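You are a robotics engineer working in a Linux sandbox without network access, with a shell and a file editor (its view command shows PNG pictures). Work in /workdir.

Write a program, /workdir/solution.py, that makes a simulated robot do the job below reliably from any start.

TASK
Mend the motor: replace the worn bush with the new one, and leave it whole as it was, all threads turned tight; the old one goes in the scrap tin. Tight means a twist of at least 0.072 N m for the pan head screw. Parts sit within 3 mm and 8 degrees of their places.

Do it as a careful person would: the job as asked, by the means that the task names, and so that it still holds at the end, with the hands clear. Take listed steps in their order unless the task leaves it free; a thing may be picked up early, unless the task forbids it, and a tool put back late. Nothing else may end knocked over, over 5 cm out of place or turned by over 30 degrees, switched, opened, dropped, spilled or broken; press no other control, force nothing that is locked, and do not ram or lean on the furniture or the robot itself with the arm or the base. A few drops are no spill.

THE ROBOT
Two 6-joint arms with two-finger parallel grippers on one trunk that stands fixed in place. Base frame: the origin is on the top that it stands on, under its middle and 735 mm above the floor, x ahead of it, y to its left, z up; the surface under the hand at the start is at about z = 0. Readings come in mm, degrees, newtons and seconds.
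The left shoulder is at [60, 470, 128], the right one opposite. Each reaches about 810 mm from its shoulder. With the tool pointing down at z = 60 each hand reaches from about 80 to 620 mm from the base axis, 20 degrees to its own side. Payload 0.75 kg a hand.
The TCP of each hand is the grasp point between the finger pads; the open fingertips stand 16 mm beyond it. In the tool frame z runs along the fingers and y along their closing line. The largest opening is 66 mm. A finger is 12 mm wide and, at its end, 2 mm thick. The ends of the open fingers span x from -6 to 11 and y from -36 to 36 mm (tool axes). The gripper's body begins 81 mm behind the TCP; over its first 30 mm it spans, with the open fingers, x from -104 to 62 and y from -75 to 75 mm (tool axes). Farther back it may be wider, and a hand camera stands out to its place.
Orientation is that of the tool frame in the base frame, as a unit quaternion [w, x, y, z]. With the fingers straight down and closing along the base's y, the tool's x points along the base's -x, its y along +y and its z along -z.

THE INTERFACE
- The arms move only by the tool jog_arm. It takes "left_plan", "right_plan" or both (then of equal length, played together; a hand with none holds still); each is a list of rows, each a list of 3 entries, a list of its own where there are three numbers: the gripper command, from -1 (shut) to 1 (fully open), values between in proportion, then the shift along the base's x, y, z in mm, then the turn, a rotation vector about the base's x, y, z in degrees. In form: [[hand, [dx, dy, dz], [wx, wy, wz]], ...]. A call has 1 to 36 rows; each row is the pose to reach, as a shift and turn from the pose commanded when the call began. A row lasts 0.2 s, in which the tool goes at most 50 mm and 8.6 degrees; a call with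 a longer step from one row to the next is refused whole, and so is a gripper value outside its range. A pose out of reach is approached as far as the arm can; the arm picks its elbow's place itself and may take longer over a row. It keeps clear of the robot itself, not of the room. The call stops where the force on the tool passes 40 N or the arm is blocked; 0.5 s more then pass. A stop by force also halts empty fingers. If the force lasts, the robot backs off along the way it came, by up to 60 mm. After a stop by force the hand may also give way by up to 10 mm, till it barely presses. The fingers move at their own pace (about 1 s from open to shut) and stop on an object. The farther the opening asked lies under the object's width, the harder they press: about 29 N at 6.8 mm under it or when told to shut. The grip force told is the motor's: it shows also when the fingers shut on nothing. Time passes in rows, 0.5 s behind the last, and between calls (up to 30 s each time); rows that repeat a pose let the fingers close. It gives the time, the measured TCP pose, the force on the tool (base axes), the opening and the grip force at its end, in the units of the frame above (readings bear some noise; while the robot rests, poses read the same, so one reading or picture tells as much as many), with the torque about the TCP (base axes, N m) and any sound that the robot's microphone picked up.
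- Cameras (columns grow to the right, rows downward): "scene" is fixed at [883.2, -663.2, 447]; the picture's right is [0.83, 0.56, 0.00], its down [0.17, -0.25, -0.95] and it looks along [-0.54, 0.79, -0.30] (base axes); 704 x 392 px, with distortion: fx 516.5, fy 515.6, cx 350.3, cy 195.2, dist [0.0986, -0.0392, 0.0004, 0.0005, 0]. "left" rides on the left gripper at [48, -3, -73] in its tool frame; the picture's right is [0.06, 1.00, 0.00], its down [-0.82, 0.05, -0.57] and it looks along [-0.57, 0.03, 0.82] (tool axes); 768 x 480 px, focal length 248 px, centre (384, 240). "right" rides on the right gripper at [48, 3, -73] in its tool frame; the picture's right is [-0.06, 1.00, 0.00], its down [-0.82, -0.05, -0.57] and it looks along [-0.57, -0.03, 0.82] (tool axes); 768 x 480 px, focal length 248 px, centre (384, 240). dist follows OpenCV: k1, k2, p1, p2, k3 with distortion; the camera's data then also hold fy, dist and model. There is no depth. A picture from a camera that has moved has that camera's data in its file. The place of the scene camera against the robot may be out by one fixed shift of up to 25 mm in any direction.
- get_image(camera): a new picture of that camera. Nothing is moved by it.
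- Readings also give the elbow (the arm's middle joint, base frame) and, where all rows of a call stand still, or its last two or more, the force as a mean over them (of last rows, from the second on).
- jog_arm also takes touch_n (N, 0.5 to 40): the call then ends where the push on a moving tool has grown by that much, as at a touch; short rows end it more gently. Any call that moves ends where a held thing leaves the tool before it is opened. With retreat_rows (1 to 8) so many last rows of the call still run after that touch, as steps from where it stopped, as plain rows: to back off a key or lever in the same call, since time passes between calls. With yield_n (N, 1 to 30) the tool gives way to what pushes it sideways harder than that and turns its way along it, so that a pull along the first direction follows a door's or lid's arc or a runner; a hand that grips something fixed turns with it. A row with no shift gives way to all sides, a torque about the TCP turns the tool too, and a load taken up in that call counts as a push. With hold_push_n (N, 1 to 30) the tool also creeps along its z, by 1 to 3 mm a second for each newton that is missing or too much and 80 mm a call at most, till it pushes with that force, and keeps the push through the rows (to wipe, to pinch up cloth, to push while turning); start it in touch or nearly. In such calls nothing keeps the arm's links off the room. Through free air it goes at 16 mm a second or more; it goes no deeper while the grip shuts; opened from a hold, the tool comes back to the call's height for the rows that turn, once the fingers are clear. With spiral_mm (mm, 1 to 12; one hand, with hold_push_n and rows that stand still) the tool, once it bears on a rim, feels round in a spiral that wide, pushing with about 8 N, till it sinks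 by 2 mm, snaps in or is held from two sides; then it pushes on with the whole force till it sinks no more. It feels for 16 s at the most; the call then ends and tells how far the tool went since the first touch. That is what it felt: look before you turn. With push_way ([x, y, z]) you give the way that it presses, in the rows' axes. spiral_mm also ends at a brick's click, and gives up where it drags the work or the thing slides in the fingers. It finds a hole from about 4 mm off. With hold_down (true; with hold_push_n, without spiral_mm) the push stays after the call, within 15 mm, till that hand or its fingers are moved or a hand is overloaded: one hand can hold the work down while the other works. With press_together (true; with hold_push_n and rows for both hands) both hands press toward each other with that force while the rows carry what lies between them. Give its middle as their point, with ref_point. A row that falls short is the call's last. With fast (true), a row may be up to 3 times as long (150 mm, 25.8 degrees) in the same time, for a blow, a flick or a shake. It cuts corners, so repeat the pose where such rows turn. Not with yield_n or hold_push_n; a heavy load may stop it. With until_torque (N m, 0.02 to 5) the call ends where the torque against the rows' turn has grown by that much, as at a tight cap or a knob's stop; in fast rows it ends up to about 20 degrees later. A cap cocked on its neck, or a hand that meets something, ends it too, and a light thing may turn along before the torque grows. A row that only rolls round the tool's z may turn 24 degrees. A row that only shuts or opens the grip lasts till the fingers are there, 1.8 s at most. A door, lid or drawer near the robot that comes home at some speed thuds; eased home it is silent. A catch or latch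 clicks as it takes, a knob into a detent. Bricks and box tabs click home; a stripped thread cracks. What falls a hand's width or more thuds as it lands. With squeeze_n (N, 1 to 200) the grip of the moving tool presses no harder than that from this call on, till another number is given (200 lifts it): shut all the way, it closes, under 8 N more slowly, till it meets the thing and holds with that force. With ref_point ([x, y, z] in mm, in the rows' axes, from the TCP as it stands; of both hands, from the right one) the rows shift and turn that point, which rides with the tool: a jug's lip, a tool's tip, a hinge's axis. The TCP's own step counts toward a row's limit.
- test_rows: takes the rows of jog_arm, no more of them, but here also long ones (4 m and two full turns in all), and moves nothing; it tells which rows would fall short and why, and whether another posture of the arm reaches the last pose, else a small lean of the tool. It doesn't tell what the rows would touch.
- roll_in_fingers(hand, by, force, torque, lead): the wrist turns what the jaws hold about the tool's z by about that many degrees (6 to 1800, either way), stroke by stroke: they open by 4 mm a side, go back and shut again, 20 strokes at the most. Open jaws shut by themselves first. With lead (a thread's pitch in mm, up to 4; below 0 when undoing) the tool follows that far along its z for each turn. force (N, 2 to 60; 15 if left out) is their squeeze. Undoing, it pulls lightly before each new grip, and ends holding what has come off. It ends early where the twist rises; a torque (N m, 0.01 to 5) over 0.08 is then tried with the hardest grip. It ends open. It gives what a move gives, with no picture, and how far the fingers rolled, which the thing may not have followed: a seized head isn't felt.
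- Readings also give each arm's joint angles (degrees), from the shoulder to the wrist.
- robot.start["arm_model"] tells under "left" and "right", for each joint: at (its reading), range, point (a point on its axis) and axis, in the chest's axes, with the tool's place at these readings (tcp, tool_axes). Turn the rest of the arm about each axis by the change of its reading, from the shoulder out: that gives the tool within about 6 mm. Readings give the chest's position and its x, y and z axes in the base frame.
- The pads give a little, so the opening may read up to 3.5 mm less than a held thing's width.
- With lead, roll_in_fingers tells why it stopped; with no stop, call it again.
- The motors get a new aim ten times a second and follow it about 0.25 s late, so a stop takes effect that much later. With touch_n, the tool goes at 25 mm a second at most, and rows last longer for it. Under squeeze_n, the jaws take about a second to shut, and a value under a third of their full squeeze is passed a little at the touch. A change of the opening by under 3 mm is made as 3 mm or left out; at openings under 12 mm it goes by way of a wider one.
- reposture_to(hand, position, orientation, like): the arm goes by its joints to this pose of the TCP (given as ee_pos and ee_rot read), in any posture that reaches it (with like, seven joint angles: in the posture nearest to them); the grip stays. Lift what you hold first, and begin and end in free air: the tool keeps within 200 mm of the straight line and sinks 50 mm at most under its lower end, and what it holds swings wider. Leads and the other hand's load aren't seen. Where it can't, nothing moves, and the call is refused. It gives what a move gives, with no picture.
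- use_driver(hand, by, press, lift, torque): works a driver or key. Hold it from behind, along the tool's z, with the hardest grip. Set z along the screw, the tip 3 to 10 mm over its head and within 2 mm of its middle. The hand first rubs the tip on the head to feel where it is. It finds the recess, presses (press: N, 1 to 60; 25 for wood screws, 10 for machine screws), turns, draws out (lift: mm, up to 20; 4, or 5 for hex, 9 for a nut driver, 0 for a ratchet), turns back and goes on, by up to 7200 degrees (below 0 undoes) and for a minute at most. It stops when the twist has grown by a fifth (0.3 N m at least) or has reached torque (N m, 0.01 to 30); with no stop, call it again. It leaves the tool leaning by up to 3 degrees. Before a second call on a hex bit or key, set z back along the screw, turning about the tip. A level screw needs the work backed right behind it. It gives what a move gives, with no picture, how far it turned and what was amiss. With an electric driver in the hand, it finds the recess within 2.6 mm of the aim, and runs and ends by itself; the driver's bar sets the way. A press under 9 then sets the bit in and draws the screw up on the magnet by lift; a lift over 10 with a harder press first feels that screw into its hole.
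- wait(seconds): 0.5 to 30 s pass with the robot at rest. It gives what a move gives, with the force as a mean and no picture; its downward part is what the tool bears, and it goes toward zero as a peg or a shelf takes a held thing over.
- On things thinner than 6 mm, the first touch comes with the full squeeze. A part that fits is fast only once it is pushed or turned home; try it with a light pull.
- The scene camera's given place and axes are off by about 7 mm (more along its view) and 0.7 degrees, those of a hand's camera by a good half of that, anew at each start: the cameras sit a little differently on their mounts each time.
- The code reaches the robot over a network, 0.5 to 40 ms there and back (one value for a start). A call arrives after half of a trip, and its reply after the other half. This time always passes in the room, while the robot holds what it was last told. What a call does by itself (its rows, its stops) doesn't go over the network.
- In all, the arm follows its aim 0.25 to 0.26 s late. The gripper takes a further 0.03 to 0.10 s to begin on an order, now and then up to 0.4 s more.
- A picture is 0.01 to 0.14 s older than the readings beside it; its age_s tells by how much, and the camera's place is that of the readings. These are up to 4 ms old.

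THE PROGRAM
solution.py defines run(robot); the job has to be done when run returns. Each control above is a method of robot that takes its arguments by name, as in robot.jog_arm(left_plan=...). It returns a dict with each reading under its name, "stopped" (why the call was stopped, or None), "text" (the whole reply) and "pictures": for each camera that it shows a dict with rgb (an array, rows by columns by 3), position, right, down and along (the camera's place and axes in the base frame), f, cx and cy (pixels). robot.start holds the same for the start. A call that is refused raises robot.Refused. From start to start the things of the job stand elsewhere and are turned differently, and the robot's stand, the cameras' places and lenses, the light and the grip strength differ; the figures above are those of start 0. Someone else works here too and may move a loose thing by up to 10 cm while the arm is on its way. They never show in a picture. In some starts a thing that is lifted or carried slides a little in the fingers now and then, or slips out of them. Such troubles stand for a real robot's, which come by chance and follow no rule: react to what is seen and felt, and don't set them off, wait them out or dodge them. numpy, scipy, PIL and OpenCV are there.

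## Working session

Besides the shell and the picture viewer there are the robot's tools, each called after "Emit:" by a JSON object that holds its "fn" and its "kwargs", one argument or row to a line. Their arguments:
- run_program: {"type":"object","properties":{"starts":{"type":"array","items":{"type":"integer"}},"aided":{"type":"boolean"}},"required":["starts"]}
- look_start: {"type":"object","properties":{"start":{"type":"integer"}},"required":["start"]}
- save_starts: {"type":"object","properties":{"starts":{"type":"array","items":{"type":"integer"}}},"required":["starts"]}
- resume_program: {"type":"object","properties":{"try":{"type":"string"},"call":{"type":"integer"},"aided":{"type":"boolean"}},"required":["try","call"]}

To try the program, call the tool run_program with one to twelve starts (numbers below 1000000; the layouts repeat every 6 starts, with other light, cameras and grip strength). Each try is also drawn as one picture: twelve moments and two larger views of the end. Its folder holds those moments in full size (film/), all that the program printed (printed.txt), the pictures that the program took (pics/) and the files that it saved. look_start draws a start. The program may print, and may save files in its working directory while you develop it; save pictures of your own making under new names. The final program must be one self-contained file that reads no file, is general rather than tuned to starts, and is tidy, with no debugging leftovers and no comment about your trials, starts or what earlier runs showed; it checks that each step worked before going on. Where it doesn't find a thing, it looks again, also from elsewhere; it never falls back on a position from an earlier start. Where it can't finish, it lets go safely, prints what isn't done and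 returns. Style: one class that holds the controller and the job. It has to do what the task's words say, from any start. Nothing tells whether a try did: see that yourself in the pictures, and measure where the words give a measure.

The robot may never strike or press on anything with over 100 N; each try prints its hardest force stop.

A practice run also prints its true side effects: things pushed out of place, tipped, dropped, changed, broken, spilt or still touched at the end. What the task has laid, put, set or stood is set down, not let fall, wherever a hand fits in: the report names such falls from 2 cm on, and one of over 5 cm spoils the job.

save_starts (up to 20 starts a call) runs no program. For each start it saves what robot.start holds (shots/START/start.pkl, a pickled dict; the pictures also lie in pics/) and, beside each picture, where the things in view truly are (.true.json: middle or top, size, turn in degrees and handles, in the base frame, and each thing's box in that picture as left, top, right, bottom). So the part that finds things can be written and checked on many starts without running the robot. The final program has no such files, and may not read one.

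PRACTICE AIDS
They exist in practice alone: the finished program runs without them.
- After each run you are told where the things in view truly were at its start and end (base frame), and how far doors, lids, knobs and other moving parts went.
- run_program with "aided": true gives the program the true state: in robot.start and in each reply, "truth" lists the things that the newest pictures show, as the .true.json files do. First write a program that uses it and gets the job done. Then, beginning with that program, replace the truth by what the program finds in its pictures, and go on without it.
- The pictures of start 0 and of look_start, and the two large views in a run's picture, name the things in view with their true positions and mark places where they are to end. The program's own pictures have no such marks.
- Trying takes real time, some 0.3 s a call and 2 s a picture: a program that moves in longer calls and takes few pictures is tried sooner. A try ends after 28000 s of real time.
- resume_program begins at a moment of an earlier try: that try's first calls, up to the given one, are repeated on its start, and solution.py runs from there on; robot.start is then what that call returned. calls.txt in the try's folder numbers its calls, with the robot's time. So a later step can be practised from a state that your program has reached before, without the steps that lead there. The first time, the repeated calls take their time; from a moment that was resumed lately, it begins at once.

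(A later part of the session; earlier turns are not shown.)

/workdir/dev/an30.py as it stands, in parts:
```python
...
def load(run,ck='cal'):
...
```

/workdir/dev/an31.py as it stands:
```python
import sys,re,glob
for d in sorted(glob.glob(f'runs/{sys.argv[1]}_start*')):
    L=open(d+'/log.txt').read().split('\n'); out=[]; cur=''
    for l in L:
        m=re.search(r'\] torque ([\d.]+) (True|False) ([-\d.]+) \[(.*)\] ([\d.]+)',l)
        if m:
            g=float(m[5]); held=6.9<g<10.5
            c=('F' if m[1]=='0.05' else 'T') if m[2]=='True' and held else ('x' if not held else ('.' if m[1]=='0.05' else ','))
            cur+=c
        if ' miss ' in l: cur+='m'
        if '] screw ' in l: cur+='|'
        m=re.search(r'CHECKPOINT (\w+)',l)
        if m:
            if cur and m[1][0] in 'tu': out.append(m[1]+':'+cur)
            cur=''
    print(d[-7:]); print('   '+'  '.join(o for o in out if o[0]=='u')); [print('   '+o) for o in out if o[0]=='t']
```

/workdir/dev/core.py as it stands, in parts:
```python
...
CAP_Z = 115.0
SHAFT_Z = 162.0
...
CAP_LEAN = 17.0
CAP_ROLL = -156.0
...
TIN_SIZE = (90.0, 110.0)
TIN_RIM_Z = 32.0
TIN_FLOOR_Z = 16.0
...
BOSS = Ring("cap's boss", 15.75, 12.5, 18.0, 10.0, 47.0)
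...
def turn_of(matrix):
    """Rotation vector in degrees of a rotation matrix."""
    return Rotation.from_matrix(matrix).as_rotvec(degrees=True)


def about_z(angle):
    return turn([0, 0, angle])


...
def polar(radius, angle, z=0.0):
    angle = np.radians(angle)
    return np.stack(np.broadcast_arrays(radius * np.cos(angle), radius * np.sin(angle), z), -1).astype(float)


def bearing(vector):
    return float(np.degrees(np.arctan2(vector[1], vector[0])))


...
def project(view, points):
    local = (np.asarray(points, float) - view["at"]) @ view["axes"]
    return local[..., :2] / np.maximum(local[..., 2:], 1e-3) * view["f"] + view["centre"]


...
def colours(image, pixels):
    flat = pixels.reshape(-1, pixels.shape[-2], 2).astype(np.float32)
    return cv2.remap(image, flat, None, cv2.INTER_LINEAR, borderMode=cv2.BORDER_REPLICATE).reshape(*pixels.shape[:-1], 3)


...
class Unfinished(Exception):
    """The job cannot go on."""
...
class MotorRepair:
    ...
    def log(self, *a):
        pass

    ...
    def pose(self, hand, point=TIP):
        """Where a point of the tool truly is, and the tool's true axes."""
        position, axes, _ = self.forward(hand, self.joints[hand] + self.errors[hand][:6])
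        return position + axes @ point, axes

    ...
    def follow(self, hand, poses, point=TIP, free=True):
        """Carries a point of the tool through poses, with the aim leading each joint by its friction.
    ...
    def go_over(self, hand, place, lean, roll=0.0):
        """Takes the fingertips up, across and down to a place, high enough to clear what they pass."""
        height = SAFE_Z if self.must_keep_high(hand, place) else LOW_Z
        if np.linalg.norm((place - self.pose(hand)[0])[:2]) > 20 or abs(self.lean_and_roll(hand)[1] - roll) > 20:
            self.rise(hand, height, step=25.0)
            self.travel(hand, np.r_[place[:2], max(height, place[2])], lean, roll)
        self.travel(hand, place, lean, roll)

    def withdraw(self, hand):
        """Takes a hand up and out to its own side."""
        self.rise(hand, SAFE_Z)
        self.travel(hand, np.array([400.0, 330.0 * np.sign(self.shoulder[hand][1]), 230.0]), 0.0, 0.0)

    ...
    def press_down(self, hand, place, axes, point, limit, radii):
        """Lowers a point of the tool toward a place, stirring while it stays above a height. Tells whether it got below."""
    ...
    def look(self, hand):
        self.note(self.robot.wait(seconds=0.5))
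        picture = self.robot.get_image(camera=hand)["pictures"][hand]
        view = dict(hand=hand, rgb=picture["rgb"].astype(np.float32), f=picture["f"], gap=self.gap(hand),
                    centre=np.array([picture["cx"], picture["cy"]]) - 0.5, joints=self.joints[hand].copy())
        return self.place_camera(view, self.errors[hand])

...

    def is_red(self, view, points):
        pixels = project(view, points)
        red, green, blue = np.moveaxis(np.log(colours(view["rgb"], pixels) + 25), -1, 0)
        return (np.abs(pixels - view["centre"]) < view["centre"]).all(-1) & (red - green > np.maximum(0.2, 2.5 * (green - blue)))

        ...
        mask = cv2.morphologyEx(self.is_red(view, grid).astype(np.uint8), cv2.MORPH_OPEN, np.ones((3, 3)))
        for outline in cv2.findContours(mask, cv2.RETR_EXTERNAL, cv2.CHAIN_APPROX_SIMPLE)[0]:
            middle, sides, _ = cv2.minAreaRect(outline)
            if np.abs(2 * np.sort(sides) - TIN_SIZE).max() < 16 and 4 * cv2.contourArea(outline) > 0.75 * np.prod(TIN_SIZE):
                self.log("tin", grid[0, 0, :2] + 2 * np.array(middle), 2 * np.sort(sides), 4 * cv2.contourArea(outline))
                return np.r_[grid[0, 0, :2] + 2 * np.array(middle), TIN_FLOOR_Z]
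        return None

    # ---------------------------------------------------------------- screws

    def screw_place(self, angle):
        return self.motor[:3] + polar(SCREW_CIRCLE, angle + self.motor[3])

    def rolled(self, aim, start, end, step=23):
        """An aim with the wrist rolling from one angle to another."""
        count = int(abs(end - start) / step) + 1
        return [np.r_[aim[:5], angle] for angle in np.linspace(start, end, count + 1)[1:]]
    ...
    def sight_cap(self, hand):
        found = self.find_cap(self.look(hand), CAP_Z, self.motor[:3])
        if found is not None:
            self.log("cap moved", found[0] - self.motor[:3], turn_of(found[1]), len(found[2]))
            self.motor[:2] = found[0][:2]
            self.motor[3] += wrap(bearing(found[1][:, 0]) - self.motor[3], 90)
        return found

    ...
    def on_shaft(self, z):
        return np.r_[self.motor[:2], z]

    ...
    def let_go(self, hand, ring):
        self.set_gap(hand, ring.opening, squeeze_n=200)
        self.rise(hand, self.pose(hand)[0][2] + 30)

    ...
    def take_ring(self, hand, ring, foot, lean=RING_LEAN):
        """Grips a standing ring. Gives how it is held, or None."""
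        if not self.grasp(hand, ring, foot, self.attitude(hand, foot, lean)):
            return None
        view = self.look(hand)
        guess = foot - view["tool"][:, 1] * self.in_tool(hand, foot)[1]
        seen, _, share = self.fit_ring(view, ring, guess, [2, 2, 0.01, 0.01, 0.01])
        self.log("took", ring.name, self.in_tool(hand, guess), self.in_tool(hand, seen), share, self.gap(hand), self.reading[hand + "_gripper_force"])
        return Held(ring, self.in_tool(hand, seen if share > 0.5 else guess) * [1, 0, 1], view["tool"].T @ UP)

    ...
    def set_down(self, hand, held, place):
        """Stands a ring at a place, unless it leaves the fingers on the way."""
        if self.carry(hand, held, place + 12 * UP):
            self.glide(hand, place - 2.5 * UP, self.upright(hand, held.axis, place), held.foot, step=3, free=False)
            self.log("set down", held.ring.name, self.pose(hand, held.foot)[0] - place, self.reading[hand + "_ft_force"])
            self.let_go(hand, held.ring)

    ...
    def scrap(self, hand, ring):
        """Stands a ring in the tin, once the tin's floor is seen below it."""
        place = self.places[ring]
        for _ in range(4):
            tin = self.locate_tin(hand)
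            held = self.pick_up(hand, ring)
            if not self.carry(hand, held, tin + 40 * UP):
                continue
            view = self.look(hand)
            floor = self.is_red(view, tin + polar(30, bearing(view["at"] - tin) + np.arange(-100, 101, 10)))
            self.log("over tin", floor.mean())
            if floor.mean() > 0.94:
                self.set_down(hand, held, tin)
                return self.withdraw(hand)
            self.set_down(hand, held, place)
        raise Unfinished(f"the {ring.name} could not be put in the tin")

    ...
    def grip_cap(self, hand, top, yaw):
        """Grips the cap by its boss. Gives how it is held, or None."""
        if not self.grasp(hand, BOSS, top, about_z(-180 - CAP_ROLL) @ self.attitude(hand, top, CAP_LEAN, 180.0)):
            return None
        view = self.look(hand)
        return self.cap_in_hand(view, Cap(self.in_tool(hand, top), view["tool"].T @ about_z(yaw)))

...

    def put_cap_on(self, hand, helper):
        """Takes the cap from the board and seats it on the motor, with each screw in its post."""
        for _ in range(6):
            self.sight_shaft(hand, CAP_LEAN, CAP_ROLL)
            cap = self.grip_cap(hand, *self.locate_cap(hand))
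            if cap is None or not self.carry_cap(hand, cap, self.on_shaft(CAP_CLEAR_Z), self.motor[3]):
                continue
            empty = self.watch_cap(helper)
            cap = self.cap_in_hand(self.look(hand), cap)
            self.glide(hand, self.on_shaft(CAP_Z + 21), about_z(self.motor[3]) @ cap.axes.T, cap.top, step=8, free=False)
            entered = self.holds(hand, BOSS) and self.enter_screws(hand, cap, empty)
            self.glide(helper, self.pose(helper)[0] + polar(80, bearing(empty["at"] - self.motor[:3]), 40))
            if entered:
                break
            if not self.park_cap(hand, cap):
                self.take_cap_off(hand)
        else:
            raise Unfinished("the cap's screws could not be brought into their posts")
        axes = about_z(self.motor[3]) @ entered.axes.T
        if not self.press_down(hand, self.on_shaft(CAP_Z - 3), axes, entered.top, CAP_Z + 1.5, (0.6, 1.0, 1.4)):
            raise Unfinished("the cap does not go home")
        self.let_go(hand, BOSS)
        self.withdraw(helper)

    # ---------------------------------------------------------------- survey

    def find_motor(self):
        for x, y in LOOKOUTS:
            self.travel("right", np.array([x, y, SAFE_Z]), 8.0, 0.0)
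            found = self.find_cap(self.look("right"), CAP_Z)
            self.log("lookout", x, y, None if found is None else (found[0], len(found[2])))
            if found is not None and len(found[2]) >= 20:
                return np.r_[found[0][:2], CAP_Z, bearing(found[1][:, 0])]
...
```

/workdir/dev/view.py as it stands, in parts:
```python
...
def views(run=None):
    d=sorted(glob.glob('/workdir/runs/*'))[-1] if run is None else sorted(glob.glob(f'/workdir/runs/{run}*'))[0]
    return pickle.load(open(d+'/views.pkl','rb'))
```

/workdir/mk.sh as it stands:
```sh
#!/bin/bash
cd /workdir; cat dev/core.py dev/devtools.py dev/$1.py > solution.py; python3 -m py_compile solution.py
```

```bash
cd /workdir && python3 - <<'E'
p='dev/core.py'; s=open(p).read()
old=s[s.index("    def is_red(self, view, points):"):s.index("    # ---------------------------------------------------------------- screws")]
new='''    def red_patches(self, view):
        """The convex outlines of the red patches in view, on the level of the tin's rim."""
        steps = np.arange(-220, 221, 2.0)
        grid = np.r_[view["tcp"][:2], TIN_RIM_Z] + np.stack(np.meshgrid(steps, steps, [0.0]), -1)[:, :, 0]
        pixels = project(view, grid)
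        red, green, blue = np.moveaxis(np.log(colours(view["rgb"], pixels) + 25), -1, 0)
        mask = (np.abs(pixels - view["centre"]) < view["centre"]).all(-1) & (red - green > np.maximum(0.2, 2.5 * (green - blue)))
        mask = cv2.morphologyEx(mask.astype(np.uint8), cv2.MORPH_OPEN, np.ones((3, 3)))
        return [np.float32(grid[0, 0, :2] + 2 * cv2.convexHull(outline)[:, 0])
                for outline in cv2.findContours(mask, cv2.RETR_EXTERNAL, cv2.CHAIN_APPROX_SIMPLE)[0]]

    def find_tin(self, view):
        """The middle of the red tin's floor, or None."""
        for outline in self.red_patches(view):
            middle, sides, _ = cv2.minAreaRect(outline)
            if np.abs(np.sort(sides) - TIN_SIZE).max() < 16 and cv2.contourArea(outline) > 0.75 * np.prod(TIN_SIZE):
                self.log("tin", np.array(middle), np.sort(sides), cv2.contourArea(outline))
                return np.r_[middle, TIN_FLOOR_Z]
        return None

    def tin_is_there(self, view, tin):
        """Whether the tin lies round a place, as far as the fingers let it be seen."""
        round_about = tin[:2] + polar(30, bearing(view["at"] - tin) + np.arange(-70, 71, 20))[:, :2]
        return any(all(cv2.pointPolygonTest(outline, point.tolist(), False) > 0 for point in round_about)
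                   for outline in self.red_patches(view))

'''
s=s.replace(old,new)
old=s[s.index('            view = self.look(hand)\n            floor = self.is_red'):s.index("                self.set_down(hand, held, tin)")]
s=s.replace(old,"            if self.tin_is_there(self.look(hand), tin):\n")
old=s[s.index("        axes = about_z(self.motor[3]) @ entered.axes.T\n"):s.index("    # ---------------------------------------------------------------- survey")]
s=s.replace(old,'''        self.withdraw(helper)
        self.seat_cap(hand, entered)

''')
s=s.replace('''    def put_cap_on(self, hand, helper):''','''    def work_cap_down(self, hand, cap):
        """Stirs the held cap, lightly at first and then bearing on it, till its skirt drops over the motor's rim."""
        axes, limit = about_z(self.motor[3]) @ cap.axes.T, CAP_Z + 0.7
        self.press_down(hand, self.on_shaft(CAP_Z - 3), axes, cap.top, limit, (0.6, 1.0))
        for step in range(24):
            self.log("working", self.pose(hand, cap.top)[0] - self.on_shaft(CAP_Z), self.reading[hand + "_ft_force"])
            if self.pose(hand, cap.top)[0][2] < limit:
                return
            self.follow(hand, [(self.on_shaft(CAP_Z - 4) + polar(1.4 + step / 20, 45 * step), axes)], cap.top, free=False)

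    def seat_cap(self, hand, cap):
        """Works the cap home, lets go and looks whether it sits low and level."""
        for _ in range(4):
            if cap:
                self.work_cap_down(hand, cap)
                self.let_go(hand, BOSS)
            self.go_over(hand, self.on_shaft(SHAFT_Z + 20), CAP_LEAN, CAP_ROLL)
            found = self.sight_cap(hand)
            if found is not None and found[0][2] < CAP_Z + 1.0 and np.linalg.norm(turn_of(found[1])[:2]) < 1.1:
                return
            cap = self.grip_cap(hand, self.motor[:3], self.motor[3])
        raise Unfinished("the cap does not go home")

    def put_cap_on(self, hand, helper):''')
open(p,'w').write(s)
E
cat > /tmp/t.py <<'E'
import sys,glob,re,pickle; sys.path[:0]=['dev']
from core import *
m=MotorRepair.__new__(MotorRepair)
for d in sorted(glob.glob('runs/05[67]_*')):
    L=open(d+'/log.txt').read()
    ns=re.findall(r'\[(\d+) \d+s\] tin \[\s*([\d.]+)\s+([\d.]+)\s*\](?:.|\n)*?\[(\d+) \d+s\] over tin ([\d.]+)',L)
    if not ns: continue
    V=pickle.load(open(d+'/views.pkl','rb'))
    G=lambda n:[dict(v,rgb=v['rgb'].astype(np.float32)) for v in V if v['n']==int(n)][0]
    for n0,x,y,n,sh in ns:
        v=G(n); tin=np.array([float(x),float(y),16])
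        print(d[5:],(m.find_tin(G(n0))-tin).round(1)[:2],*[int(m.tin_is_there(v,tin+[*sft,0])) for sft in [(0,0),(8,0),(-8,0),(0,8),(0,-8),(35,0),(-35,0),(0,35),(0,-35)]],end=' | ')
E
python3 /tmp/t.py; grep -n "def put_cap_on" -A22 dev/core.py
```

```text
056_start1 [-0. -0.] 1 1 1 1 1 1 0 0 1 | 056_start12 [-0.  0.] 1 1 1 1 1 1 0 0 1 | 056_start18 [-0. -0.] 1 1 1 1 1 1 0 0 1 | 056_start22 [0. 0.] 1 1 1 1 1 1 0 0 1 | 056_start29 [-0. -0.] 1 1 1 1 1 1 0 0 1 | 056_start35 [0. 0.] 1 1 1 1 1 1 0 0 1 | 056_start39 [0. 0.] 1 1 1 1 1 1 0 0 1 | 056_start4 [ 0. -0.] 1 1 1 1 1 1 0 0 1 | 057_start100 [-0.  0.] 1 1 1 1 1 1 0 0 1 | 057_start101 [-0. -0.] 1 1 1 1 1 1 0 0 1 | 057_start102 [-0.  0.] 1 1 1 1 1 1 0 0 1 | 057_start103 [0. 0.] 1 1 1 1 1 1 0 0 1 | 057_start104 [0. 0.] 1 1 1 1 1 1 0 0 1 | 057_start104 [0. 0.] 1 1 1 1 1 1 0 0 1 | 057_start104 [0. 0.] 1 1 1 1 1 1 0 0 1 | 057_start104 [0. 0.] 1 1 1 1 1 1 0 0 1 | 057_start105 [-0.  0.] 1 1 1 1 1 1 0 0 1 | 057_start106 [ 0. -0.] 1 1 1 1 1 1 0 0 1 | 057_start107 [-0. -0.] 1 1 1 1 1 1 0 0 1 | 057_start14 [-0. -0.] 1 1 1 1 1 1 0 0 1 | 057_start25 [ 0. -0.] 1 1 1 1 1 1 0 0 1 | 057_start33 [-0.  0.] 1 1 1 1 1 1 0 0 1 | 057_start8 [-0.  0.] 1 1 1 1 1 1 0 0 1 | 1296:    def put_cap_on(self, hand, helper):
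1297-        """Takes the cap from the board and seats it on the motor, with each screw in its post."""
1298-        for _ in range(6):
1299-            self.sight_shaft(hand, CAP_LEAN, CAP_ROLL)
1300-            cap = self.grip_cap(hand, *self.locate_cap(hand))
1301-            if cap is None or not self.carry_cap(hand, cap, self.on_shaft(CAP_CLEAR_Z), self.motor[3]):
1302-                continue
1303-            empty = self.watch_cap(helper)
1304-            cap = self.cap_in_hand(self.look(hand), cap)
1305-            self.glide(hand, self.on_shaft(CAP_Z + 21), about_z(self.motor[3]) @ cap.axes.T, cap.top, step=8, free=False)
1306-            entered = self.holds(hand, BOSS) and self.enter_screws(hand, cap, empty)
1307-            self.glide(helper, self.pose(helper)[0] + polar(80, bearing(empty["at"] - self.motor[:3]), 40))
1308-            if entered:
1309-                break
1310-            if not self.park_cap(hand, cap):
1311-                self.take_cap_off(hand)
1312-        else:
1313-            raise Unfinished("the cap's screws could not be brought into their posts")
1314-        self.withdraw(helper)
1315-        self.seat_cap(hand, entered)
1316-
1317-    # ---------------------------------------------------------------- survey
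1318-
```

```bash
cd /workdir && python3 - <<'E'
p='dev/core.py'; s=open(p).read()
s=s.replace('''        self.withdraw(helper)
        self.seat_cap(hand, entered)
''','''        self.seat_cap(hand, entered)
        self.withdraw(helper)
''')
open(p,'w').write(s)
E
for d in runs/057_*; do echo ${d#runs/057_} $(for k in UNSETTLED AGAIN LOST "GRASP MISSED" VERDICT REFUSED "not seen" "] miss" "] screw "; do echo -n "$k=$(grep -c -- "$k" $d/log.txt) "; done) $(grep "\] real" $d/log.txt); done; grep -h "SEATED" runs/057_*/log.txt | awk '{print $4,$5,$0}' | sed -E 's/^([a-z]+ [a-z]+) .*\[([^]]*)\] ([0-9.]+) ([0-9])$/\1 \2 \3 \4/' | awk '{k=$1" "$2; z[k]=z[k]" "$5} END{for(k in z) print k,z[k]}'; python3 dev/an31.py 057 | cut -c1-220 | head -60
```

```text
start100 UNSETTLED=0 AGAIN=0 LOST=0 GRASP MISSED=1 VERDICT=1 REFUSED=0 not seen=0 ] miss=8 ] screw =21 [1308 2358s] real 3147.4
start101 UNSETTLED=0 AGAIN=0 LOST=0 GRASP MISSED=0 VERDICT=1 REFUSED=0 not seen=0 ] miss=1 ] screw =8 [847 1411s] real 1783.87
start102 UNSETTLED=1 AGAIN=0 LOST=0 GRASP MISSED=0 VERDICT=1 REFUSED=0 not seen=0 ] miss=0 ] screw =8 [825 1359s] real 1716.1
start103 UNSETTLED=0 AGAIN=0 LOST=1 GRASP MISSED=1 VERDICT=1 REFUSED=0 not seen=0 ] miss=9 ] screw =21 [1299 2358s] real 3324.84
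start104 UNSETTLED=1 AGAIN=0 LOST=0 GRASP MISSED=0 VERDICT=0 REFUSED=0 not seen=0 ] miss=4 ] screw =9 [704 1274s] real 1707.6
start105 UNSETTLED=1 AGAIN=0 LOST=1 GRASP MISSED=0 VERDICT=18 REFUSED=0 not seen=0 ] miss=10 ] screw =12 [1411 1956s] real 2594.94
start106 UNSETTLED=1 AGAIN=0 LOST=0 GRASP MISSED=1 VERDICT=1 REFUSED=0 not seen=0 ] miss=10 ] screw =21 [1307 2315s] real 2905.8
start107 UNSETTLED=0 AGAIN=0 LOST=0 GRASP MISSED=0 VERDICT=1 REFUSED=0 not seen=0 ] miss=1 ] screw =20 [1261 2338s] real 3075.43
start14 UNSETTLED=0 AGAIN=1 LOST=0 GRASP MISSED=0 VERDICT=1 REFUSED=0 not seen=0 ] miss=14 ] screw =25 [1386 2525s] real 3326.23
start25 UNSETTLED=0 AGAIN=0 LOST=0 GRASP MISSED=0 VERDICT=1 REFUSED=0 not seen=0 ] miss=10 ] screw =22 [1299 2334s] real 3187.43
start33 UNSETTLED=2 AGAIN=0 LOST=0 GRASP MISSED=0 VERDICT=1 REFUSED=0 not seen=0 ] miss=16 ] screw =22 [1336 2418s] real 3192.38
start8 UNSETTLED=1 AGAIN=0 LOST=0 GRASP MISSED=0 VERDICT=1 REFUSED=0 not seen=0 ] miss=5 ] screw =22 [1336 2478s] real 3254.88
oil slinger  0.54 0.45 2.12 1.74 1.22 0.15 0.82 1.9 1.28 1.24 1.27
bush retainer  1.5 2.77 1.49 1.27 1.4 1.66 1.08 1.3 1.44 1.12 1.51 1.23
new bush  -0.03 1.21 1.01 0.64 -0.22 0.19 1.07 0.29 0.77 0.55 0.7
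felt ring  2.34 1.42 1.58 1.7 2.14 2.22 1.25 0.22 1.34 1.65 1.06
tart100
   u225:|..|  u45:|..|  u315:|..|  u135:|..|
   t225:||FF|,T,,TT
   t45:|mmmm||FF|TT
   t315:|m|FF|,Tm,xxx,,,,
   t135:|mm|FF|TT
tart101
   u225:|..|  u45:|..|  u315:|..|m  u135:|..|
tart102
   u225:|..|  u45:|..|  u315:|..|  u135:|..|
tart103
   u225:|..|  u45:|..|  u315:|..|mm|mmm  u135:|..|
   t225:|mm|FF|TT
   t45:||FF|TT
   t315:||FF|T,xxxTxmx,T
   t135:|m|FF|TT
tart104
   u225:|..|  u45:|..|  u315:|m.m.|mm|  u135:|..|
tart105
   u225:|..|  u45:|..|  u315:|..|mm|mm|mmm|mm|m  u135:|..|
tart106
   u225:|..|  u45:|..|  u315:|..|mm  u135:|..|
   t225:||FF|TT
   t45:|mm||FF|TT
   t315:|mmmm|FF|m,xxxxxxxxx
   t135:||xFF|TmT
tart107
   u225:|..|  u45:|..|  u315:|..|  u135:|..|
   t225:||F.FF|T,,,,,,,T,
   t45:||FF|TT
   t315:|m|FF|TT
   t135:||FF|TT
start14
   u225:|..|  u45:|..|  u315:|..|mm|  u135:|..|
   t225:||FF|,TT
   t45:||FF|T,TT
   t315:|mmmm||xxmm|mFxF|,xmm|,mTT
   t135:|mm||FF|T,TT
start25
   u225:|..|  u45:|..|  u315:|..|m  u135:|..|
   t225:||FxF|TT
   t45:|mm|FF|TT
   t315:|m|FxF|xxxxmm|TT
   t135:|mm|mm|FF|TT
start33
   u225:|..|  u45:|..|  u315:|..|mm|  u135:|..|
   t225:|m|FF|,Tm,TT
   t45:|m|FF|,T,,,,,,,,
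   t315:|mmmmm||xFF|TmT
   t135:|mmmm|FF|TmT
_start8
   u225:|..|  u45:|..|  u315:|..|mm|  u135:|..|
   t225:||FF|,TT
   t45:||FF|,,,,TT
   t315:|m|FF|Txxxxmm|T
   t135:||FF|TT
```

```bash
cd /workdir && for s in 100 103 106; do grep -v "] view" runs/057_start$s/log.txt | grep -B4 -A2 -E "GRASP MISSED" | cut -c1-170; echo; done; grep -v "] view" runs/057_start103/log.txt | grep -B7 -A8 "LOST" | cut -c1-170; echo; grep -v "] view" runs/057_start14/log.txt | grep -B5 -A1 "AGAIN" | cut -c1-170; grep -h SEATED runs/057_start*/log.txt | grep retainer | cut -c1-100
```

```text
[470 944s] TRUTH [(' end cap', [483.0, -278.0, 42.0], 0), ('ad screw', [471.0, -246.0, 48.0], 0), ('ad screw', [450.0, -291.0, 48.0], 0), ('ad screw', [497.0, -313.0, 48.
[476 954s] posts 3 [-0.07 -0.55  1.06] [ 0.   -0.04 -0.08 -0.03  0.08  0.08]
[479 957s] settled 1 [0.61 0.24 0.77 0.07 0.1  0.12]
[480 958s] settled 0 [-0.15 -0.2   0.44  0.05  0.25  0.1 ]
[481 960s] GRASP MISSED oil slinger 27.3
[487 965s] posts 3 [ 0.28 -0.    0.02] [ 0.03 -0.06  0.   -0.03 -0.03  0.1 ]
[489 968s] settled 0 [ 0.31 -1.48  0.6   0.14 -0.08 -0.17]

[486 984s] TRUTH [(' end cap', [476.0, -282.0, 42.0], 0), ('ad screw', [460.0, -249.0, 48.0], 0), ('ad screw', [445.0, -297.0, 48.0], 0), ('ad screw', [493.0, -314.0, 48.
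[492 994s] posts 3 [0.29 0.49 0.07] [ 0.03 -0.06 -0.02 -0.02 -0.01  0.08]
[494 997s] settled 0 [-0.1   0.08  1.04  0.14  0.06  0.05]
[495 998s] settled 0 [ 0.1  -0.27 -0.03  0.    0.08 -0.03]
[496 1003s] GRASP MISSED oil slinger 26.6
[502 1008s] posts 3 [ 0.1  -0.08  0.12] [ 0.02 -0.05 -0.01 -0.02 -0.01  0.06]
[504 1010s] settled 0 [ 0.66 -1.07 -0.23 -0.14 -0.15 -0.01]

[574 1076s] tin [388.74 248.08] [ 88. 110.] 9266.0
[579 1081s] ring worn bush [335.07  40.27  12.  ] 0.63 0.95 [0.1  0.08] -0.91
[581 1084s] settled 0 [ 0.57 -1.9   3.56  0.03  0.02  0.15]
[585 1088s] settled 3 [ 0.38  0.53  0.01  0.25 -0.27  0.37]
[586 1089s] GRASP MISSED worn bush 0.0
[592 1094s] ring worn bush [353.39  19.75  12.  ] 0.24 0.29 [-0.01  0.  ] -0.07
[592 1094s] ring worn bush [352.23  27.54  12.  ] 0.23 0.2 [-0.   -0.02] 0.0

[524 1036s] posts 3 [-0.02  0.03 -0.09] [-0.   -0.15  0.07 -0.04 -0.06  0.19]
[526 1038s] settled 0 [-0.84  0.87  1.16  0.21  0.09  0.21]
[527 1040s] settled 0 [ 0.49  0.33  0.81 -0.11  0.24 -0.26]
[530 1042s] took bush retainer [ 6.61 -0.   29.23] [ 5.51 -0.06 29.59] 0.76 28.0 26.6
[531 1045s] HEARD  pop pop
[531 1045s] STOP stopped in row 13 (right hand): the held thing left the tool; the commanded pose is now the measured one
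[532 1046s] drawn bush retainer [ -0.83  -0.3  -22.21] 7.6
[532 1046s] LOST on shaft bush retainer
[538 1050s] posts 3 [-0.19 -0.01  0.18] [ 0.02 -0.12 -0.06  0.02  0.04  0.09]
[540 1053s] settled 0 [-0.23  0.72  0.2   0.11  0.02 -0.04]
[543 1057s] settled 2 [ 0.08 -0.17  0.9   0.07  0.41 -0.17]
[546 1059s] took bush retainer [ 7.23  0.   30.01] [ 4.88  0.08 30.77] 0.78 27.9 27.2
[547 1063s] drawn bush retainer [-0.37  0.14  8.43] 27.9
[548 1066s] brought bush retainer [ 0.06  0.28 -1.51]
[549 1068s] brought bush retainer [-0.34 -1.11  0.07]
[550 1070s] set down bush retainer [ 0.34 -1.44 -0.68] [-1.3, -2.6, 7.4]

[742 1312s] settled 3 [-0.27  0.3   0.47  0.44 -0.03 -0.04]
[743 1313s] pressing 0.8 [0.11 0.63 4.64] [3.3, 3.4, 0.7] 27.9
[744 1316s] pressing 1.2 [ 1.31 -1.01  3.69] [5.4, 5.6, -0.3] 27.9
[745 1318s] pressing 1.6 [0.68 0.25 2.7 ] [3.6, 4.0, 0.8] 27.9
[746 1321s] pressing 2.0 [0.6  1.66 1.71] [5.0, 4.9, 0.6] 27.9
[747 1324s] AGAIN bush retainer
[749 1329s] brought bush retainer [ 2.04 -0.11  3.44]
[746 1279s] SEATED bush retainer [-0.16  0.12  1.5 ] 0.85 1
[726 1275s] SEATED bush retainer [-0.46 -0.04  2.77] 0.91 0
[748 1296s] SEATED bush retainer [-0.25  0.02  1.49] 0.82 1
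[740 1258s] SEATED bush retainer [-0.06  0.08  1.27] 0.8 1
[768 1331s] SEATED bush retainer [-0.21  0.07  1.4 ] 0.84 1
[802 1338s] SEATED bush retainer [-0.31 -0.1   1.66] 0.89 1
[753 1280s] SEATED bush retainer [-0.12  0.08  1.08] 0.78 1
[726 1281s] SEATED bush retainer [-0.23  0.16  1.3 ] 0.87 1
[791 1380s] SEATED bush retainer [-0.39 -0.08  1.44] 0.89 1
[729 1274s] SEATED bush retainer [-0.22 -0.09  1.12] 0.85 1
[768 1307s] SEATED bush retainer [-0.22  0.01  1.51] 0.84 1
[791 1398s] SEATED bush retainer [-0.29  0.11  1.23] 0.8 1
```

```bash
cd /workdir && cp dev/core.py dev/core_v8.py && ./mk.sh full
```

```text
(no output)
```

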